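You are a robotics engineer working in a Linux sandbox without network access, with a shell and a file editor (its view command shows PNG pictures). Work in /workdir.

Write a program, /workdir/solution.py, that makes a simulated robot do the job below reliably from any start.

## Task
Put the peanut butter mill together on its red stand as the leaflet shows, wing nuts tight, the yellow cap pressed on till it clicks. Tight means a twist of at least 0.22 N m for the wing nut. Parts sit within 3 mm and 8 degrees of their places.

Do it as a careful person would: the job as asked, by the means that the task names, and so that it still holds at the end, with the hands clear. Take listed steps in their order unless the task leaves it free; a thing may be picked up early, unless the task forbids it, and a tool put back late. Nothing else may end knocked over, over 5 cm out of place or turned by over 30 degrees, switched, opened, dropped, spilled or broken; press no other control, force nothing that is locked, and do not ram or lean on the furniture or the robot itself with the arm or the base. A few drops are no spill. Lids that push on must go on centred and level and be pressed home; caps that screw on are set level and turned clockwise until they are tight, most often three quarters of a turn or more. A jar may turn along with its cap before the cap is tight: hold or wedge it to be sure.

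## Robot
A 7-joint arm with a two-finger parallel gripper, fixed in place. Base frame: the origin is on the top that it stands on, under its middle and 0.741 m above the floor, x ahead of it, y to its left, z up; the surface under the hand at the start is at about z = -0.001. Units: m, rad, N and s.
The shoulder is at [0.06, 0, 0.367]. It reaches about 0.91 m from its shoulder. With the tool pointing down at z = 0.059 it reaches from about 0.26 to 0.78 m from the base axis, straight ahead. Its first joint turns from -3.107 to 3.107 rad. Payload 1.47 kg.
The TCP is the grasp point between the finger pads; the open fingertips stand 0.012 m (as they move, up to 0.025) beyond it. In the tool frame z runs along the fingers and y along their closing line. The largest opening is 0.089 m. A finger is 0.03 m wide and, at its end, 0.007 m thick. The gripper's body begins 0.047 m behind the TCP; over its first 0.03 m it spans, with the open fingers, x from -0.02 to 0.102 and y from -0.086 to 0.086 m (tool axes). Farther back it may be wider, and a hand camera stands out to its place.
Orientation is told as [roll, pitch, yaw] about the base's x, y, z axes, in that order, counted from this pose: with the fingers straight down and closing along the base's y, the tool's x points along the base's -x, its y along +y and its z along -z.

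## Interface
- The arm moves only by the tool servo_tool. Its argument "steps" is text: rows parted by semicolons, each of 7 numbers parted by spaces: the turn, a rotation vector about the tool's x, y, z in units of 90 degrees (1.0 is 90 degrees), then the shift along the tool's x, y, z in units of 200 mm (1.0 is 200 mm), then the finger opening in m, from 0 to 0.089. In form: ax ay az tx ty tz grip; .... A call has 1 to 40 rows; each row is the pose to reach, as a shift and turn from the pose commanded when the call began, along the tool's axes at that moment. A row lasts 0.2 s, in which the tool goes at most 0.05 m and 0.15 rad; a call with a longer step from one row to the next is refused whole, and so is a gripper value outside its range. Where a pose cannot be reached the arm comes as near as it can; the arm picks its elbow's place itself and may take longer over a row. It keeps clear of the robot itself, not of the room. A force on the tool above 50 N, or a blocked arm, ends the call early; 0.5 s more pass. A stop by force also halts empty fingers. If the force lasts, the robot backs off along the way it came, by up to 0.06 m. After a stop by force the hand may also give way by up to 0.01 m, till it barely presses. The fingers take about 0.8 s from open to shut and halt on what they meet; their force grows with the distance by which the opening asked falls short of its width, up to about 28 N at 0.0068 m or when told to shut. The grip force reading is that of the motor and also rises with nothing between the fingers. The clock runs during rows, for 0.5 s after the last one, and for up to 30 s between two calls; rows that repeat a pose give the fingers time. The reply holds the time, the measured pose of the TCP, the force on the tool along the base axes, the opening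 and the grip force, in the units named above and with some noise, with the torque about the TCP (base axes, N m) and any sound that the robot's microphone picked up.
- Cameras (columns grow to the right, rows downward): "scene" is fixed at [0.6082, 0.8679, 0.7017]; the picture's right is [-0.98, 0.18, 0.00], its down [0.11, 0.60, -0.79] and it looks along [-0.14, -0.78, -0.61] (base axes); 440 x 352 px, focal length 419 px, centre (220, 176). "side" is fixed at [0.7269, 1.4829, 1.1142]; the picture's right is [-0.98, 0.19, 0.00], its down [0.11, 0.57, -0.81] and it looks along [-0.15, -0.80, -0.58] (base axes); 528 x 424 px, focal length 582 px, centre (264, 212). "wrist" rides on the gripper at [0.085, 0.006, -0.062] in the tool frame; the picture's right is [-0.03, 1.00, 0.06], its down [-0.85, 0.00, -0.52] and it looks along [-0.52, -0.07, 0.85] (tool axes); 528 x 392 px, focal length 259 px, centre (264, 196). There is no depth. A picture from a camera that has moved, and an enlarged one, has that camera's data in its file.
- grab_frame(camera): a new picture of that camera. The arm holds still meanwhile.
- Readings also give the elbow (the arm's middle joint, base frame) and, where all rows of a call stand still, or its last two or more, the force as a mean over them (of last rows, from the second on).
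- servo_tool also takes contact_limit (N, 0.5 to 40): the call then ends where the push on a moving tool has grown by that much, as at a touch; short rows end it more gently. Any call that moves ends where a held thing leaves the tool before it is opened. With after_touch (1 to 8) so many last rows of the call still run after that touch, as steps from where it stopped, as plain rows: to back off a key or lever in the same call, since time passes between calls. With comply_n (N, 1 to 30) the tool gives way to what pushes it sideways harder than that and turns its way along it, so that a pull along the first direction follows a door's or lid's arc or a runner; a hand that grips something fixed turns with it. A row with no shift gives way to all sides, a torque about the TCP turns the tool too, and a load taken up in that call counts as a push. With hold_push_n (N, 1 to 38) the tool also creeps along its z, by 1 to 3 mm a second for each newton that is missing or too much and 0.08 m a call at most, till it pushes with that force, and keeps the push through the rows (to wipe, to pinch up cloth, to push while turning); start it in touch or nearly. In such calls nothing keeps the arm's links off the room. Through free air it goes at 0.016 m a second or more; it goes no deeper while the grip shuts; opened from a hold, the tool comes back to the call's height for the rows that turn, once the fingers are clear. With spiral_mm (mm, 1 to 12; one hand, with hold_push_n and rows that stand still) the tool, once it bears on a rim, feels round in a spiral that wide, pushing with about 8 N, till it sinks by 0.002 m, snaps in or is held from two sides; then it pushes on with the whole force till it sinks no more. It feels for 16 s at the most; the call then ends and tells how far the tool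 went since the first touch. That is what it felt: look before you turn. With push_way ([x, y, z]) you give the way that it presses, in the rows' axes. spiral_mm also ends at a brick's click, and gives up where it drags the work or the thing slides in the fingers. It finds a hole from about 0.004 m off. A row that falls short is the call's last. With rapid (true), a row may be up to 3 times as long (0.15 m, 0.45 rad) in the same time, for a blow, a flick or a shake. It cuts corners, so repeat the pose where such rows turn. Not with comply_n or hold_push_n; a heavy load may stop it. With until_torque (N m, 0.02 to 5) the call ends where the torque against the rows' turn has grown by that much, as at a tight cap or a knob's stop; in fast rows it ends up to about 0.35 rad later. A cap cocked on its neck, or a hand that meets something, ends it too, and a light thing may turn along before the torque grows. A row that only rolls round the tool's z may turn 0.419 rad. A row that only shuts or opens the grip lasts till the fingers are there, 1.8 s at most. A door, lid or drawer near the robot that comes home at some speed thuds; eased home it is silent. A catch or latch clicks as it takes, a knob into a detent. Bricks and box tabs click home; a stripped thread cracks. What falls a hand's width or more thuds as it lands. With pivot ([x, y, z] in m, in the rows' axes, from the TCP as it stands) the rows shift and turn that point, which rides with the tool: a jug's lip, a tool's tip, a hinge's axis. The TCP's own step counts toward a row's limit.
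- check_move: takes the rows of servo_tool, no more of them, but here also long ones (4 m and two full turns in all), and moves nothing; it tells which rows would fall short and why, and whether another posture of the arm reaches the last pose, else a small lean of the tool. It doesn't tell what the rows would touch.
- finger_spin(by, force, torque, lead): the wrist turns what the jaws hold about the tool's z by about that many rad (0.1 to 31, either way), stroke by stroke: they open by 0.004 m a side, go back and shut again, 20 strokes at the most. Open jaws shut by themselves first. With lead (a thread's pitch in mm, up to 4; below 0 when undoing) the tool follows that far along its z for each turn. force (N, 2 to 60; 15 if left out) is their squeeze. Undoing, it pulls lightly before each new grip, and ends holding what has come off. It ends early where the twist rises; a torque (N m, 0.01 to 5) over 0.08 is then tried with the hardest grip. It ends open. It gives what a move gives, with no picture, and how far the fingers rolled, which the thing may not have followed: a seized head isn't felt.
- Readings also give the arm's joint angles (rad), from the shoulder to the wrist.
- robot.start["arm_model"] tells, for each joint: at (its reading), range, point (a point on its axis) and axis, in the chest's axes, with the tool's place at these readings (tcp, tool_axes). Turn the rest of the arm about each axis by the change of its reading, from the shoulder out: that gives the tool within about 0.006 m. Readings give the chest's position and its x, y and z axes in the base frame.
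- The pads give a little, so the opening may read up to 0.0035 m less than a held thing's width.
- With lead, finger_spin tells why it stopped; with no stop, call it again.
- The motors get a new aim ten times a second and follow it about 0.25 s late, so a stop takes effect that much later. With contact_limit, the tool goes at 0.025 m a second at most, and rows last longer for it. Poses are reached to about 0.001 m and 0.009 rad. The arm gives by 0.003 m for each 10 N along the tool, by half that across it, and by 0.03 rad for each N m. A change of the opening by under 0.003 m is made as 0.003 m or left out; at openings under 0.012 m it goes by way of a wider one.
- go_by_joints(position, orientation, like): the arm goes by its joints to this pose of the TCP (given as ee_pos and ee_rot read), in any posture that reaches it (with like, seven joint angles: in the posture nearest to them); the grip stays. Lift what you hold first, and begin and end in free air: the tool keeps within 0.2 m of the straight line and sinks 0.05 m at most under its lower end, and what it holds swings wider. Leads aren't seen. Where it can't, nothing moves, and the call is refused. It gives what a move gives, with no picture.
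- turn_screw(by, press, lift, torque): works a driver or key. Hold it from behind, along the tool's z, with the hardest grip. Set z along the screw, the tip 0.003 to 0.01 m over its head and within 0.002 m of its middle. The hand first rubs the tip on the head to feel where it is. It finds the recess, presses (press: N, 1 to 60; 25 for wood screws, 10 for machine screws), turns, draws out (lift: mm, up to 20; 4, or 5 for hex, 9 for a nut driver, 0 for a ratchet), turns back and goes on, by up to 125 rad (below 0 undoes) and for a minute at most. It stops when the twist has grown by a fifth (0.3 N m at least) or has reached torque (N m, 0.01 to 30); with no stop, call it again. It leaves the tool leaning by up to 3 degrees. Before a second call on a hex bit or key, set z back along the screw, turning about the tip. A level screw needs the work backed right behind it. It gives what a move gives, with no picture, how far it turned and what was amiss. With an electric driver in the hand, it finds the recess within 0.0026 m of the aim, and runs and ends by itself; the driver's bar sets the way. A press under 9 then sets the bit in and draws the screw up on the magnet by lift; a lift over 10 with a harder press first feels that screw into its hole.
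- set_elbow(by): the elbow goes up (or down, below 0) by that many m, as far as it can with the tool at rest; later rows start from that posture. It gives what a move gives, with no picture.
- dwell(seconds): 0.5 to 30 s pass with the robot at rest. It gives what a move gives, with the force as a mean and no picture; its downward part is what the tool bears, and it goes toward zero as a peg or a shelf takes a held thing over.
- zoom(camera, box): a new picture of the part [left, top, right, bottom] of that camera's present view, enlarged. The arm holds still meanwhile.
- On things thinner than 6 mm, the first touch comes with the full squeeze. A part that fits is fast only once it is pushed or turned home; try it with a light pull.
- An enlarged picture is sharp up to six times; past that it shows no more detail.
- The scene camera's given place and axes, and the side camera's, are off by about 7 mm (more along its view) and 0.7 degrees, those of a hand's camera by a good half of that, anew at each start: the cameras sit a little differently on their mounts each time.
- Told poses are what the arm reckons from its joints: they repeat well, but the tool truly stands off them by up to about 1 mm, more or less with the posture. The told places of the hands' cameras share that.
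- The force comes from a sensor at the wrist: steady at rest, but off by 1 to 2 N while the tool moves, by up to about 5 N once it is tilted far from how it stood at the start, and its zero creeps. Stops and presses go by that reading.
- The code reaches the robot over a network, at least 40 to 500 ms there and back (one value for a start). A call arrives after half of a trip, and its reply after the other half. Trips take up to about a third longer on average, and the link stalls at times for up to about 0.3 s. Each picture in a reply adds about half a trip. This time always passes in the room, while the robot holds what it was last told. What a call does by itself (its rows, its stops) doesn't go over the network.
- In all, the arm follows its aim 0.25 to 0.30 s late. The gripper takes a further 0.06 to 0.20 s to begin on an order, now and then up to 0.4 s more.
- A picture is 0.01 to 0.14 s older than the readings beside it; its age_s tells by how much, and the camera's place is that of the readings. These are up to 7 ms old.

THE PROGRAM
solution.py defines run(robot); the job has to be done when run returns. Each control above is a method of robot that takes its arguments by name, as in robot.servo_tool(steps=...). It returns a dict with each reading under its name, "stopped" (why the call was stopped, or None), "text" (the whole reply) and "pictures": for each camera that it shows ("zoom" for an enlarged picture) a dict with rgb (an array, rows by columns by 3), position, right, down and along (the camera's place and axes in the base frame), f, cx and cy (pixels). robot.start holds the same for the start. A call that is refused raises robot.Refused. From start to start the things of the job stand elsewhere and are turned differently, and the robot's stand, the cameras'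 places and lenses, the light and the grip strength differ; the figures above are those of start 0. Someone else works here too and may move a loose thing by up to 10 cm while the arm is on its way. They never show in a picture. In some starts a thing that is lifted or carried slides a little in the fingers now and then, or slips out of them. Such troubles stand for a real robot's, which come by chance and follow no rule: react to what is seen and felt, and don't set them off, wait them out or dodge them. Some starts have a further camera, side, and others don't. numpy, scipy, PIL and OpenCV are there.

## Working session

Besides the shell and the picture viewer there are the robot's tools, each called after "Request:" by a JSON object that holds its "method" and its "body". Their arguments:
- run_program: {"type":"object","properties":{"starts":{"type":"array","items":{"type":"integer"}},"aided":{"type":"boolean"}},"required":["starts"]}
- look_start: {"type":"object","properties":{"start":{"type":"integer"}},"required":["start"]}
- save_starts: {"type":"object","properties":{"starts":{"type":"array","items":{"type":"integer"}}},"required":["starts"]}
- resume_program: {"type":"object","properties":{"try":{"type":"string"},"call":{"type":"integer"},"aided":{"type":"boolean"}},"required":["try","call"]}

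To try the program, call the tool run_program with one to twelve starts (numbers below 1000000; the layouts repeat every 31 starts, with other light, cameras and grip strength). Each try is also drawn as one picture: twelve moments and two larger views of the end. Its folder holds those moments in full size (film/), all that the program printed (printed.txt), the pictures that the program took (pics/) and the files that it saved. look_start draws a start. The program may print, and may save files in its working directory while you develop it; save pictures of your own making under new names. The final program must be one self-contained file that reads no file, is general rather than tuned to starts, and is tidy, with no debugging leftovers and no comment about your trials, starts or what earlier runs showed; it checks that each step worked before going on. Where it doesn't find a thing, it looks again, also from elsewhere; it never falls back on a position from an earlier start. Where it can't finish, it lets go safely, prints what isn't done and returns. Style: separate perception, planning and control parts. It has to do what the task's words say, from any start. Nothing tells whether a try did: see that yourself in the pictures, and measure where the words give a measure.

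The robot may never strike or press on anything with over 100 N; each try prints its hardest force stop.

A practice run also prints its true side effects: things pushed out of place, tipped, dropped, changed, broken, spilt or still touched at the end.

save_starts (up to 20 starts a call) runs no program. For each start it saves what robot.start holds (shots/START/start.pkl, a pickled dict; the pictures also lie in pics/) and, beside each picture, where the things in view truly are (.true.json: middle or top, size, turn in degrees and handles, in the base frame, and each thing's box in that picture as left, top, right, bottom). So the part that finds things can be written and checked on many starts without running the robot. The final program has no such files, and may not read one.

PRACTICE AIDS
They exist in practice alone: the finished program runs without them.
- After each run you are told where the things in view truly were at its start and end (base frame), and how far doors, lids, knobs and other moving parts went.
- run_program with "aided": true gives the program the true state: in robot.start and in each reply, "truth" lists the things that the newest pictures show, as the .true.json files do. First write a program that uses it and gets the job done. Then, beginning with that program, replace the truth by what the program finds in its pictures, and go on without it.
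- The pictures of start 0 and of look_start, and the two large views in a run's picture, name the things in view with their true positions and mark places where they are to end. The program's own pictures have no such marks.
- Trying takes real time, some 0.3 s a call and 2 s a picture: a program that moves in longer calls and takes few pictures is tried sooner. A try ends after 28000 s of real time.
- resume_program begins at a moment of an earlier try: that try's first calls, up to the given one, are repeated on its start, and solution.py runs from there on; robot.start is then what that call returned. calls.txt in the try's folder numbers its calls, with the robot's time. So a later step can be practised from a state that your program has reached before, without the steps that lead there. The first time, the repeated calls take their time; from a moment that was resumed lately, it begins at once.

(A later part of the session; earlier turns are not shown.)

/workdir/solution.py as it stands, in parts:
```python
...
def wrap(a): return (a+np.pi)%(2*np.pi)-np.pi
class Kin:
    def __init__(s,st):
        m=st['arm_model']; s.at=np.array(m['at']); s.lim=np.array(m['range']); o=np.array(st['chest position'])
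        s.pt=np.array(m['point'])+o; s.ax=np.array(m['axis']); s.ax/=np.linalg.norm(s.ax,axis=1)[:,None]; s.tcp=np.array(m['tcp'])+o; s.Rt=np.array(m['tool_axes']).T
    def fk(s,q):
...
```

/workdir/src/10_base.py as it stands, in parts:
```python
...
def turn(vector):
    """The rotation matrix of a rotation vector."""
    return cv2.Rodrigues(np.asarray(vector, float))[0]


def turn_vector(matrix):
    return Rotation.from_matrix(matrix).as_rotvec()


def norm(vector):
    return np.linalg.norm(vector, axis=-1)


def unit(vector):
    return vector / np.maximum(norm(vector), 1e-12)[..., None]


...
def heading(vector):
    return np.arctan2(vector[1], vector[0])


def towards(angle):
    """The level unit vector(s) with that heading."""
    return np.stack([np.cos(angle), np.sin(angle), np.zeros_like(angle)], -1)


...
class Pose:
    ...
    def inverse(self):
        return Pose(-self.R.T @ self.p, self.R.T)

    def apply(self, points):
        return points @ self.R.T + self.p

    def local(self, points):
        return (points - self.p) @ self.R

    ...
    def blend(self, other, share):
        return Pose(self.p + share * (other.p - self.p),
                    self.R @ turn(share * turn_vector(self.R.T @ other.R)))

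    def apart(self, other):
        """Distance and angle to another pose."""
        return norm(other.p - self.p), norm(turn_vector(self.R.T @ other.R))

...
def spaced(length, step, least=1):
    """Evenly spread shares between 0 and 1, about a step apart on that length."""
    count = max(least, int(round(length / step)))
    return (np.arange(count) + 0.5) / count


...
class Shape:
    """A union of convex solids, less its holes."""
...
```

View /workdir/v/b.png

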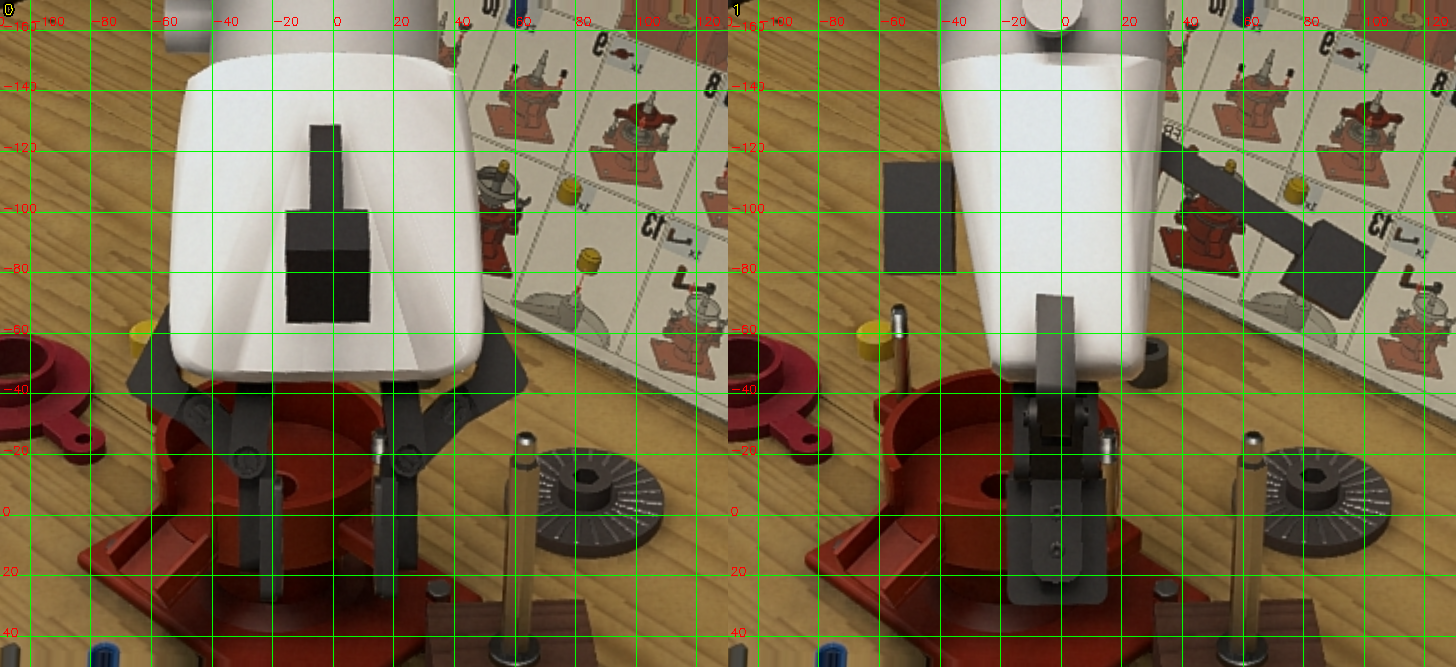

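```bash
cd /workdir
cat > src/50_plan.py <<'E'
# =============================================================================
# Planning: the arm's reach, the hand's room, routes and grasps
# =============================================================================

class ArmModel:
    """Forward and inverse kinematics from the model that the robot tells."""

    def __init__(self, start):
        model = start["arm_model"]
        chest = Pose(np.array(start["chest position"]),
                     turn(turn_vector(np.array(start["chest axes"]).T)))
        self.home = np.array(model["at"])
        self.low, self.high = np.array(model["range"]).T + [[0.06], [-0.06]]
        self.low[3] = 0.52
        self.low[6] += 0.12
        self.high[6] -= 0.12
        self.points = chest.apply(np.array(model["point"]))
        self.axes = unit(np.array(model["axis"]) @ chest.R.T)
        self.tool = chest @ Pose(np.array(model["tcp"]),
                                 turn(turn_vector(np.array(model["tool_axes"]).T)))
        self.shoulder = self.points[0]

    def forward(self, joints):
        """The tool's pose, and a point on each joint's axis and that axis."""
        link, points, axes = Pose(), [], []
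        for point, axis, angle in zip(self.points, self.axes, joints - self.home):
            points.append(link.apply(point))
            axes.append(link.R @ axis)
            rotation = turn(axis * angle)
            link = link @ Pose(point - rotation @ point, rotation)
        return link @ self.tool, np.array(points), np.array(axes)

    def bearing(self, point):
        return heading(point - self.shoulder)

    def span(self, point):
        return norm((point - self.shoulder)[..., :2])

    def solve(self, pose, seed=None):
        """Joint angles for the pose, with the elbow up and little twist in the arm, or None."""
        wrist = pose.p - 0.25 * pose.R[:, 2]
        if norm(wrist - self.shoulder) > 0.725:
            return None
        bearing = self.bearing(wrist)
        joints = np.array([bearing, 0.2, 0, 1.8, 0, 0.9, wrap(bearing - heading(pose.R[:, 1]) - np.pi / 2)]
                          if seed is None else seed, float)
        twist = np.array([0, 0, 1.0, 0, 0.6, 0, 0])
        for round_ in range(40):
            tool, points, axes = self.forward(joints)
            error = np.r_[pose.p - tool.p, 0.3 * cv2.Rodrigues(pose.R @ tool.R.T)[0].ravel()]
            if round_ > 8 * (seed is None) and np.abs(error).max() < 1e-4:
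                break
            rates = np.vstack([np.cross(axes, tool.p - points).T, 0.3 * axes.T])
            ease = -0.7 * twist * joints * (round_ < 8)
            step = ease + rates.T @ np.linalg.solve(rates @ rates.T + 1e-5 * np.eye(6), error - rates @ ease)
            joints += step / max(1.0, np.abs(step).max() / 0.4)
        else:
            return None
        if seed is None:
            joints[6] = wrap(joints[6])
        return joints if ((joints > self.low) & (joints < self.high)).all() else None


PAD_HALF = 16 * MM
FULL_OPENING = 89 * MM


def fingertip(opening):
    """How far the fingertips stand beyond the TCP."""
    return np.interp(opening / MM, (0, 10, 20, 30, 40, 55, 70, 89),
                     (24.4, 25.2, 25.4, 25.1, 24.2, 22.1, 18.7, 12.1)) * MM


@lru_cache(maxsize=None)
def finger_boxes(opening_mm):
    """The fingers and their links as boxes in the tool frame (mm)."""
    y, tip = opening_mm / 2, fingertip(opening_mm * MM) / MM
    one = [(-16, 16, y, y + 7.5, tip - 41, tip), (-9, 9, y + 7, y + 15, tip - 45, tip - 8),
           (-14.5, 14.5, min(y + 4, 22), y + 19, -50, tip - 40), (-7, 7, y + 17, y + 35, -70, tip - 46),
           (-7, 7, y + 30, min(y + 52, 87), -95, tip - 58)]
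    return np.array(one + [(x0, x1, -y1, -y0, z0, z1) for x0, x1, y0, y1, z0, z1 in one])


@lru_cache(maxsize=None)
def finger_shape(opening_mm):
    return Shape(*(box(*b, step=20) for b in finger_boxes(opening_mm)), box(-26, 26, -53, 53, -90, -47, step=20))


class Room:
    """Tells how much room the hand, the arm and a held thing have among some bodies."""

    def __init__(self, bodies, table_z, camera):
        self.points = np.vstack([b.skin for b in bodies])
        self.tree = cKDTree(self.points)
        self.table_z = table_z
        x, y, z = camera.apply(-16 * MM * Z) / MM
        self.bulk = np.array([(-26, 26, -53, 53, -85, -47), (-37, 37, -53, 53, -150, -85),
                              (-58, -33, -18, 18, -121, -82), (30, x, y - 12, y + 12, -130, z - 5),
                              (x - 19, x + 19, y - 17, y + 17, z - 19, z + 19), (-44, 44, -58, 58, -300, -150)])

    def for_hand(self, tool, opening, sweep=0.0, enough=0.03):
        """The least gap round the hand, if it also backs off by sweep; the bulk counts as bigger."""
        fingers = finger_boxes(round(opening / MM))
        boxes = np.vstack([fingers, self.bulk]) * MM
        boxes[:, 4] -= sweep
        spare = np.r_[np.zeros(len(fingers)), np.full(len(self.bulk), 3 * MM)]
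        middles, halves = (boxes[:, ::2] + boxes[:, 1::2]) / 2, (boxes[:, 1::2] - boxes[:, ::2]) / 2
        centres = tool.apply(middles)
        over_table = centres[:, 2] - halves @ np.abs(tool.R[2]) - self.table_z
        if over_table.min() < 0:
            return over_table.min()
        gap = min(enough, (over_table - spare)[len(fingers):].min())
        nearest = self.tree.query(centres, distance_upper_bound=0.25)[0] - norm(halves) - spare
        for k in np.argsort(nearest):
            if nearest[k] > gap or gap < 0:
                break
            near = self.tree.query_ball_point(centres[k], norm(halves[k]) + gap + spare[k] + 1e-6)
            out = np.abs(tool.local(self.points[near]) - middles[k]) - halves[k]
            gap = min(gap, (norm(np.maximum(out, 0)) + np.minimum(out.max(1), 0)).min() - spare[k])
        return gap

    def for_points(self, points, enough=0.03):
        return min(enough, self.tree.query(points, distance_upper_bound=enough)[0].min())

    def for_arm(self, joint_points, enough=0.03):
        thickness = 0.075
        return self.for_points(np.linspace(joint_points[3], joint_points[5], 8), enough + thickness) - thickness


def plan_route(model, room, start, goal, opening, load=None):
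    """Postures that lead from start to goal in straight joint moves through free air, or None.

    The load is a held body, placed in the tool frame.
    """
    def gap(joints):
        tool, points, _ = model.forward(joints)
        gaps = [room.for_hand(tool, opening), room.for_arm(points),
                tool.apply(fingertip(opening) * Z)[2] - room.table_z]
        if load is not None:
            skin = tool.apply(load.skin[::5])
            gaps += [room.for_points(skin), skin[:, 2].min() - room.table_z]
        return min(gaps)

    def detours(joints):
        tool = model.forward(joints)[0]
        inner = model.shoulder + 0.42 * towards(model.bearing(tool.p))
        places = (tool.p + 0.1 * Z, np.r_[(tool.p + inner)[:2] / 2, 0.3], np.r_[inner[:2], 0.47])
        options = (model.solve(Pose(place, tool.R), joints) for place in places)
        return [option for option in options if option is not None]

    @lru_cache(maxsize=None)
    def is_free(a, b):
        count = int(np.abs(nodes[b] - nodes[a]) @ [0.6, 0.6, 0.4, 0.5, 0.25, 0.3, 0.15] / 0.035) + 2
        for share in spaced(count, 1):
            need = min(0.025, 0.7 * gaps[a] + 0.004 * share * count, 0.7 * gaps[b] + 0.004 * (1 - share) * count)
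            if gap(nodes[a] + share * (nodes[b] - nodes[a])) < need:
                return False
        return True

    nodes = [start, goal]
    gaps = [gap(node) for node in nodes]
    if is_free(0, 1):
        return [goal]
    nodes += [node for node in detours(start) + detours(goal) if gap(node) > 0.025]
    gaps += [0.03] * len(nodes)
    ways = [(0, *via, 1) for n in (1, 2, 3, 4) for via in itertools.permutations(range(2, len(nodes)), n)]
    ways.sort(key=lambda way: sum(0.3 + norm(nodes[a] - nodes[b]) for a, b in zip(way, way[1:])))
    for way in ways:
        if all(is_free(*sorted(leg)) for leg in zip(way, way[1:])):
            return [nodes[k] for k in way[1:]]
    return None


E
cat > src/60_control.py <<'E'
# =============================================================================
# Control
# =============================================================================

class Setback(Exception):
    """A step did not work out; it may be tried again."""


class Arm:
    """Moves the arm and keeps track of its readings and of the pose last commanded."""

    def __init__(self, robot):
        self.robot = robot
        self.model = ArmModel(robot.start)
        self.opening = min(robot.start["grip_width"], FULL_OPENING)
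        self.read(robot.start)
        self.aim = self.tool

    def read(self, reply):
        self.tool = Pose(np.array(reply["ee_pos"]),
                         Rotation.from_euler("xyz", reply["ee_rot"]).as_matrix() @ TOOL_DOWN)
        self.joints = np.array(reply["joint angles"])
        self.force = np.array(reply.get("mean force", reply["ft_force"]))
        self.torque = np.array(reply["moment"])
        self.width = reply["grip_width"]
        self.told = reply["text"]
        self.stopped = reply["stopped"] or ("out of reach" if "out of reach" in self.told else None)

    def rows(self, poses, openings=None):
        rows = []
        for pose, opening in zip(poses, openings or itertools.repeat(self.opening)):
            step = self.aim.inverse() @ pose
            numbers = (*turn_vector(step.R) / (np.pi / 2), *step.p / 0.2, min(opening, 0.0888))
            rows.append(" ".join(f"{n:.6f}" for n in numbers))
        return "; ".join(rows)

    def follow(self, poses, openings=None, **options):
        """One servo call through these poses; tells whether it ran to its end."""
        begin, end = self.aim, poses[-1]
        self.read(self.robot.servo_tool(steps=self.rows(poses, openings), **options))
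        way = end.p - begin.p
        if "hold_push_n" in options or "comply_n" in options:
            self.aim = self.tool
        elif not self.stopped:
            self.aim = end
        elif "on the row's line" in self.stopped and begin.apart(end)[1] < 0.02:
            self.aim = begin.blend(end, (self.tool.p - begin.p) @ way / max(way @ way, 1e-12))
        else:
            self.aim = self.tool
        return not self.stopped

    def line(self, pose, step=0.03, swing=0.12):
        distance, angle = self.aim.apart(pose)
        count = int(np.clip(np.ceil(max(distance / step, angle / swing)), 1, 38))
        return [self.aim.blend(pose, (k + 1) / count) for k in range(count)]

    def move(self, pose, step=0.03, rest=0, **options):
        return self.follow(self.line(pose, step) + [pose] * rest, **options)

    def feel(self, pose, limit):
        """Moves slowly towards the pose; tells whether it got there without a touch."""
        return self.move(pose, 4 * MM, contact_limit=limit)

    def can_move(self, *poses):
        return "would fall short" not in self.robot.check_move(steps=self.rows(poses))["text"]

    def grip(self, opening):
        self.opening = float(np.clip(opening, 0, FULL_OPENING))
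        self.follow([self.aim] * 2)

    def swing_to(self, pose, joints):
        """Goes to a pose by the joints, in the given posture."""
        angles = Rotation.from_matrix(pose.R @ TOOL_DOWN).as_euler("xyz")
        try:
            self.read(self.robot.go_by_joints(position=pose.p.tolist(), orientation=angles.tolist(),
                                              like=joints.tolist()))
        except self.robot.Refused:
            return False
        arrived = not self.stopped and self.tool.apart(pose)[0] < 5 * MM
        self.aim = pose if arrived else self.tool
        return arrived

    def travel(self, pose, room, load=None):
        """Goes to a pose through free air; tells whether it got there."""
        goal = self.model.solve(pose)
        route = goal is not None and plan_route(self.model, room, self.joints, goal, self.width, load)
        if not route:
            return False
        poses = [self.model.forward(joints)[0] for joints in route[:-1]] + [pose]
        return all(self.swing_to(*leg) for leg in zip(poses, route))


E
cat > dev/t3.py <<'E'
import pickle,time
for f in ('10_base','20_shapes','30_view','50_plan'): exec(open(f'src/{f}.py').read())
np.set_printoptions(precision=2,suppress=True,linewidth=200)
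m=ArmModel(pickle.load(open('shots/0/start.pkl','rb')))
t=time.time();n=0
for r in (0.1,0.13,0.17,0.22,0.3,0.45,0.6,0.7,0.75,0.8,0.84,0.87):
    o=[]
    for la in (0,0.5,1,1.57,2.1,2.6,3.14):
        s=''
        for lean in (0,0.3,0.6,0.8,1.0,1.15):
            R=turn(np.cross(towards(la),Z)*lean)@turn(Z*np.pi)@TOOL_DOWN
            q=m.solve(Pose(np.array([r+.06,0,0.005])-R[:,2]*.022,R)); n+=1
            s+='.' if q is None else str(min(9,int(max(abs(q[2]),abs(q[4]))*4)))
        o.append(s)
    print(r,' '.join(o))
print((time.time()-t)/n)
E
python3 dev/t3.py
```

```text
0.1 ...... ....11 ..6421 ..4211 ..2110 ..0000 ..0000
0.13 ...... .....2 ..7532 ..4321 .62111 .11000 .00000
0.17 ...... ...... .87643 .74322 .32111 .10000 .00000
0.22 0..... 0.9... 087654 064322 022111 010000 000000
0.3 000... 0999.. 077655 033332 011111 000000 000000
0.45 00000. 013999 015655 012222 011111 00000. 0000..
0.6 000000 002349 002344 001222 001... 00.... 00....
0.7 000000 001234 001233 00.... 0..... 0..... 0.....
0.75 .00000 .01234 .01223 ...... ...... ...... ......
0.8 ..0000 ..1234 ...... ...... ...... ...... ......
0.84 ...00. ....34 ...... ...... ...... ...... ......
0.87 ...... ...... ...... ...... ...... ...... ......
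0.0020850740727924163
```

```bash
cd /workdir && ls && ls src dev runs && cat src/10_base.py src/20_shapes.py
```

```text
dev
pics
runs
shots
solution.py
src
start0
v
dev:
cal.py
e1.py
e2.py
e3.py
e4.py
e5.py
lib0.py
meas.py
meas2.py
mont.py
plot.py
summ.py
t1.py
t2.py
t3.py

runs:
003_start5
004_start31
005_start9
006_start9
007_start9
008_start9

src:
10_base.py
20_shapes.py
30_view.py
50_plan.py
60_control.py
"""Assembles the peanut butter mill on its red stand.

Parts of this file, in order: geometry, the shapes of the things, perception,
planning, control, and the job itself.
"""
import itertools
from dataclasses import dataclass, field, replace
from functools import lru_cache

import cv2
import numpy as np
from scipy.optimize import least_squares
from scipy.spatial import cKDTree
from scipy.spatial.transform import Rotation

MM = 0.001
X, Y, Z = np.eye(3)
TOOL_DOWN = np.diag([-1.0, 1.0, -1.0])


# =============================================================================
# Geometry
# =============================================================================

def turn(vector):
    """The rotation matrix of a rotation vector."""
    return cv2.Rodrigues(np.asarray(vector, float))[0]


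def turn_vector(matrix):
    return Rotation.from_matrix(matrix).as_rotvec()


def norm(vector):
    return np.linalg.norm(vector, axis=-1)


def unit(vector):
    return vector / np.maximum(norm(vector), 1e-12)[..., None]


def wrap(angle, period=2 * np.pi):
    return (angle + period / 2) % period - period / 2


def heading(vector):
    return np.arctan2(vector[1], vector[0])


def towards(angle):
    """The level unit vector(s) with that heading."""
    return np.stack([np.cos(angle), np.sin(angle), np.zeros_like(angle)], -1)


def between(a, b):
    """The shortest rotation that takes the unit vector a to b."""
    axis = np.cross(a, b)
    return turn(unit(axis) * np.arctan2(norm(axis), a @ b))


@dataclass(frozen=True, eq=False)
class Pose:
    p: np.ndarray = field(default_factory=lambda: np.zeros(3))
    R: np.ndarray = field(default_factory=lambda: np.eye(3))

    def __matmul__(self, other):
        return Pose(self.p + self.R @ other.p, self.R @ other.R)

    def inverse(self):
        return Pose(-self.R.T @ self.p, self.R.T)

    def apply(self, points):
        return points @ self.R.T + self.p

    def local(self, points):
        return (points - self.p) @ self.R

    def shifted(self, shift):
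        return Pose(self.p + shift, self.R)

    def turned(self, vector, about=None):
        about = self.p if about is None else about
        rotation = turn(vector)
        return Pose(about + rotation @ (self.p - about), rotation @ self.R)

    def blend(self, other, share):
        return Pose(self.p + share * (other.p - self.p),
                    self.R @ turn(share * turn_vector(self.R.T @ other.R)))

    def apart(self, other):
        """Distance and angle to another pose."""
        return norm(other.p - self.p), norm(turn_vector(self.R.T @ other.R))

    @property
    def yaw(self):
        return heading(self.R[:, 0])

    @property
    def tilt(self):
        return np.arccos(np.clip(self.R[2, 2], -1, 1))


@dataclass
class Solid:
    """A convex piece of a shape, or a convex hole in it."""
    normals: np.ndarray
    offsets: np.ndarray
    creases: np.ndarray
    tangents: np.ndarray
    skin: np.ndarray
    hole: bool = False
    lathe: tuple = None

    def depth(self, points):
        return (self.offsets - points @ self.normals.T).min(-1)

    def span(self, starts, rays):
        """Where each ray enters and leaves, as shares of its length."""
        slack = 0.05 * MM if self.hole else -0.05 * MM
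        rate = rays @ self.normals.T
        rate[np.abs(rate) < 1e-12] = 1e-12
        share = (self.offsets + slack - starts @ self.normals.T) / rate
        return (np.where(rate < 0, share, -np.inf).max(1),
                np.where(rate > 0, share, np.inf).min(1))


def spaced(length, step, least=1):
    """Evenly spread shares between 0 and 1, about a step apart on that length."""
    count = max(least, int(round(length / step)))
    return (np.arange(count) + 0.5) / count


def cone(r0, z0, z1, r1=None, at=(0, 0), hole=False, sharp=(True, True), step=1.5):
    """A cylinder or a cut cone about z (mm); sharp tells which of its rims are edges."""
    r1 = r0 if r1 is None else r1
    middle, slope = np.array([*at, 0.0]), (r1 - r0) / (z1 - z0)
    sides = 48 if max(r0, r1) > 20 else 24
    fit = 1.0 if hole else np.cos(np.pi / sides)
    normals = towards(np.arange(sides) * 2 * np.pi / sides) - slope * fit * Z
    offsets = normals @ middle + fit * (r0 - slope * z0)
    creases, tangents, skin = [np.zeros((0, 3))], [np.zeros((0, 3))], []
    for radius, z, is_edge in zip((r0, r1), (z0, z1), sharp):
        if is_edge:
            out = towards(2 * np.pi * spaced(2 * np.pi * radius, step, 24))
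            creases.append(middle + radius * out + z * Z)
            tangents.append(np.cross(Z, out))
    outline = np.array([(0, z0), (r0, z0), (r1, z1), (0, z1)], float)
    for a, b in zip(outline, outline[1:]):
        for radius, z in np.linspace(a, b, int(norm(b - a) / 4) + 2):
            skin.append(middle + z * Z
                        + radius * towards(2 * np.pi * spaced(2 * np.pi * radius, 4)))
    length = norm(normals)
    return Solid(np.vstack([normals / length[:, None], Z, -Z]),
                 np.r_[offsets / length, z1, -z0] * MM, np.vstack(creases) * MM,
                 np.vstack(tangents), np.vstack(skin) * MM, hole,
                 None if hole else (middle * MM, r0 * MM, slope, z0 * MM, z1 * MM, step * MM))


def prism(corners, z0, z1, frame=Pose(), hole=False, sharp=True, step=1.5):
    """A convex polygon (mm, anticlockwise) drawn out along the z of its frame (mm)."""
    corners = np.c_[np.array(corners, float), np.zeros(len(corners))]
    sides = np.roll(corners, -1, 0) - corners
    normals = np.vstack([unit(np.cross(sides, Z)), Z, -Z])
    offsets = np.r_[(normals[:-2] * corners).sum(1), z1, -z0]
    lines = [(c + z * Z, s) for c, s in zip(corners, sides) for z in (z0, z1)]
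    lines += [(c + z0 * Z, (z1 - z0) * Z) for c in corners]
    creases = [a + spaced(norm(s), step)[:, None] * s for a, s in lines]
    tangents = [np.tile(unit(s), (len(c), 1)) for c, (_, s) in zip(creases, lines)]
    gap = max(4.0, step)
    skin = creases + [c + z * Z + np.linspace(0, 1, int(norm(s) / gap) + 2)[:, None] * s
                      for c, s in zip(corners, sides)
                      for z in np.linspace(z0, z1, int((z1 - z0) / gap) + 2)]
    low, high = corners.min(0), corners.max(0)
    face = np.array(list(itertools.product(np.arange(low[0], high[0], gap),
                                           np.arange(low[1], high[1], gap), (z0, z1))))
    skin.append(face[(face @ normals[:-2].T < offsets[:-2]).all(1)])
    normals = normals @ frame.R.T
    shown = slice(None if sharp else 0)
    return Solid(normals, (offsets + normals @ frame.p) * MM,
                 frame.apply(np.vstack(creases))[shown] * MM,
                 np.vstack(tangents)[shown] @ frame.R.T, frame.apply(np.vstack(skin)) * MM, hole)


def box(x0, x1, y0, y1, z0, z1, **options):
    return prism([(x0, y0), (x1, y0), (x1, y1), (x0, y1)], z0, z1, **options)


def hexagon(flats, z0, z1, **options):
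    """A hexagonal prism with that width across its flats, two of them facing along x."""
    corners = towards((np.arange(6) + 0.5) * np.pi / 3)[:, :2] * flats / np.sqrt(3)
    return prism(corners, z0, z1, **options)


class Shape:
    """A union of convex solids, less its holes."""

    def __init__(self, *solids):
        self.pieces = [s for s in solids if not s.hole]
        self.holes = [s for s in solids if s.hole]
        creases = np.vstack([s.creases for s in solids])
        real = self.on_surface(creases)
        self.creases = creases[real]
        self.tangents = np.vstack([s.tangents for s in solids])[real]
        skin = np.vstack([s.skin for s in solids])
        skin = skin[self.on_surface(skin)]
        self.low, self.high = skin.min(0), skin.max(0)
        self.skin = skin[np.unique(np.round(skin / (2 * MM)), axis=0, return_index=True)[1]]
        self.middle = (self.low + self.high) / 2
        self.radius = norm(skin - self.middle).max()

    def depth(self, points):
        """How far inside the points lie; below 0 outside."""
        depth = np.max([s.depth(points) for s in self.pieces], 0)
        for hole in self.holes:
            depth = np.minimum(depth, -hole.depth(points))
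        return depth

    def on_surface(self, points):
        return np.abs(self.depth(points)) < 0.2 * MM

    def edges(self, eye):
        """Points and tangents of the creases and of the outline as seen from the eye."""
        points, tangents = [np.zeros((0, 3))], [np.zeros((0, 3))]
        for middle, r0, slope, z0, z1, step in (s.lathe for s in self.pieces if s.lathe):
            away = eye - middle
            cosine = (r0 + slope * (away[2] - z0)) / max(norm(away[:2]), 1e-9)
            if abs(cosine) > 0.97:
                continue
            for side in (-1, 1):
                out = towards(heading(away) + side * np.arccos(cosine))
                line = (slope * out + Z) * (z1 - z0)
                shares = spaced(norm(line), step)[:, None]
                points.append(middle + r0 * out + z0 * Z + shares * line)
                tangents.append(np.tile(unit(line), (len(shares), 1)))
        points, tangents = np.vstack(points), np.vstack(tangents)
        real = self.on_surface(points)
        return np.vstack([self.creases, points[real]]), np.vstack([self.tangents, tangents[real]])

    def hides(self, points, eye):
        """Which of the points this shape hides from the eye."""
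        rays = eye - points
        first = 0.3 * MM / norm(rays)
        gaps = [hole.span(points, rays) for hole in self.holes]
        hidden = np.zeros(len(points), bool)
        for piece in self.pieces:
            enter, leave = piece.span(points, rays)
            enter = np.maximum(enter, first)
            for start, end in gaps * min(len(gaps), 3):
                enter = np.where((start <= enter) & (enter < end), end, enter)
            hidden |= enter < np.minimum(leave, 1.0)
        return hidden


@dataclass(frozen=True, eq=False)
class Body:
    """A shape of some size at some pose."""
    shape: Shape
    pose: Pose
    scale: float = 1.0

    def at(self, pose):
        return replace(self, pose=pose)

    def point(self, *mm):
        return self.pose.apply(np.array(mm) * MM * self.scale)

    @property
    def middle(self):
        return self.pose.apply(self.shape.middle * self.scale)

    @property
    def radius(self):
        return self.shape.radius * self.scale

    @property
    def skin(self):
        return self.pose.apply(self.shape.skin * self.scale)

    def edges(self, eye):
        points, tangents = self.shape.edges(self.pose.local(eye) / self.scale)
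        return self.pose.apply(points * self.scale), tangents @ self.pose.R.T

    def hides(self, points, eye):
        near = norm(np.cross(self.middle - eye, unit(points - eye))) < self.radius
        hidden = np.zeros(len(points), bool)
        if near.any():
            hidden[near] = self.shape.hides(self.pose.local(points[near]) / self.scale,
                                            self.pose.local(eye) / self.scale)
        return hidden


# =============================================================================
# The shapes of the things (mm, at full size; z up from each one's foot)
# =============================================================================

STUD_X = 72.3
ON_EDGE = Pose(R=turn(X * np.pi / 2))
SIDEWAYS = Pose(R=np.column_stack([Y, Z, X]))


def stand_shape():
    solids = [box(-83, 83, -60.5, 60.5, 0, 10, step=4), cone(32, 10, 59, 25, sharp=(0, 0), step=30),
              cone(54.5, 59, 96, sharp=(0, 1)), cone(48.9, 65.5, 96, hole=True),
              cone(11, 65.5, 65.6, hole=True, sharp=(1, 0)), cone(10.4, 35, 66, hole=True, sharp=(0, 0)),
              box(-14, 14, -56, -42, 65.5, 99, hole=True, sharp=False),
              prism([(-86, 49), (-53, 60), (-54, 65.5), (-87, 53)], -15, 15, SIDEWAYS, sharp=False)]
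    for side in (-1, 1):
        stud = (side * STUD_X, 0)
        solids += [box(*sorted((side * 52, side * 85)), -11.5, 11.5, 67, 80, step=4),
                   cone(4, 80, 134, at=stud, sharp=(0, 0)), cone(4, 134, 135.3, 3, at=stud, sharp=(0, 1)),
                   prism([(-86, 50), (-54, 61), (-58, 78.5), (-90.5, 67.5)],
                         *sorted((side * 14.5, side * 18)), SIDEWAYS, step=3)]
        solids += [cone(6, 10, 15, at=(side * 68.3, y), sharp=(0, 0), step=9) for y in (-45.6, 45.6)]
    return Shape(*solids)


def nut_shape():
    wing = np.array([(7.5, 2), (12.3, 3.8), (18.6, 12.6), (18.6, 20.3), (14.3, 21.6), (7.5, 9.6)])
    return Shape(cone(8.5, 0, 10.8, step=1), prism(wing, -2, 2, ON_EDGE, step=1),
                 prism(wing[::-1] * [-1, 1], -2, 2, ON_EDGE, step=1))


def upper_shape():
    solids = [cone(46, 0, 8.8), cone(26, 8.8, 25.3), cone(21.85, 0, 25.3, hole=True)]
    for side in (-1, 1):
        eye = (side * STUD_X, 0)
        solids += [box(*sorted((side * 44, side * 66)), -8.5, 8.5, 0.3, 8.4),
                   cone(11.7, 0, 8.8, at=eye), cone(4.55, -1, 8.8, at=eye, hole=True)]
    return Shape(*solids)


def bore(radius, top):
    """A round hole with a bevel at its top."""
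    return cone(radius, -1, top + 1, hole=True), cone(radius, top - 1, top, radius + 1.05, hole=True)


def hex_bore(top):
    return hexagon(12.7, -1, top, hole=True, step=0.8)


SHAPES = {
    "stand": stand_shape(),
    "bush": Shape(cone(10, 0, 21.7), cone(16, 21.7, 30.7), *bore(6.2, 30.7)),
    "ring": Shape(cone(16, 0, 8), *bore(6.55, 8)),
    "spindle": Shape(cone(5.9, 0, 36), cone(11.7, 36, 41), hexagon(12, 41, 144.2, step=2.5),
                     cone(4.85, 144.2, 158.8, sharp=(0, 1)), cone(4.85, 158.8, 160.4, 3, sharp=(0, 1))),
    "block": Shape(box(-37.5, 37.5, -37.5, 37.5, 0, 41, step=3)),
    "plate": Shape(cone(42, 0, 8.7), cone(14, 8.7, 21.2), hex_bore(21.2)),
    "worm": Shape(cone(10.5, 0, 66, sharp=(0, 1)), cone(16.5, 4, 38, sharp=(0, 0), step=40), hex_bore(66)),
    "spacer": Shape(cone(9, 0, 17.9), *bore(4.5, 17.9)),
    "upper": upper_shape(),
    "spring": Shape(cone(7.85, 0, 15.7, sharp=(0, 1)), cone(4.8, -1, 15.7, hole=True)),
    "nut": nut_shape(),
    "hopper": Shape(cone(21.3, 0, 11), cone(26.5, 11, 14.1), cone(21.3, 16, 47, 50, sharp=(0, 0)),
                    cone(21.3, 14, 16, sharp=(0, 0)), cone(50, 47, 59),
                    cone(18.3, -1, 17, hole=True, sharp=(0, 0)), cone(18.3, 16.3, 47.5, 47.5, hole=True),
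                    cone(47.5, 47.5, 59, hole=True, sharp=(0, 1))),
    "crank": Shape(cone(12.5, 0, 20), hex_bore(20), box(9, 110, -7.3, 7.3, 0, 7, step=2.5),
                   cone(11, 7, 53, 12.3, at=(103, 0), sharp=(0, 1), step=2.5),
                   cone(12.3, 53, 60, 5, at=(103, 0), sharp=(0, 0), step=9)),
    "cap": Shape(cone(11.45, 0, 13), cone(11.45, 13, 16, 8.5, sharp=(0, 1))),
}
```

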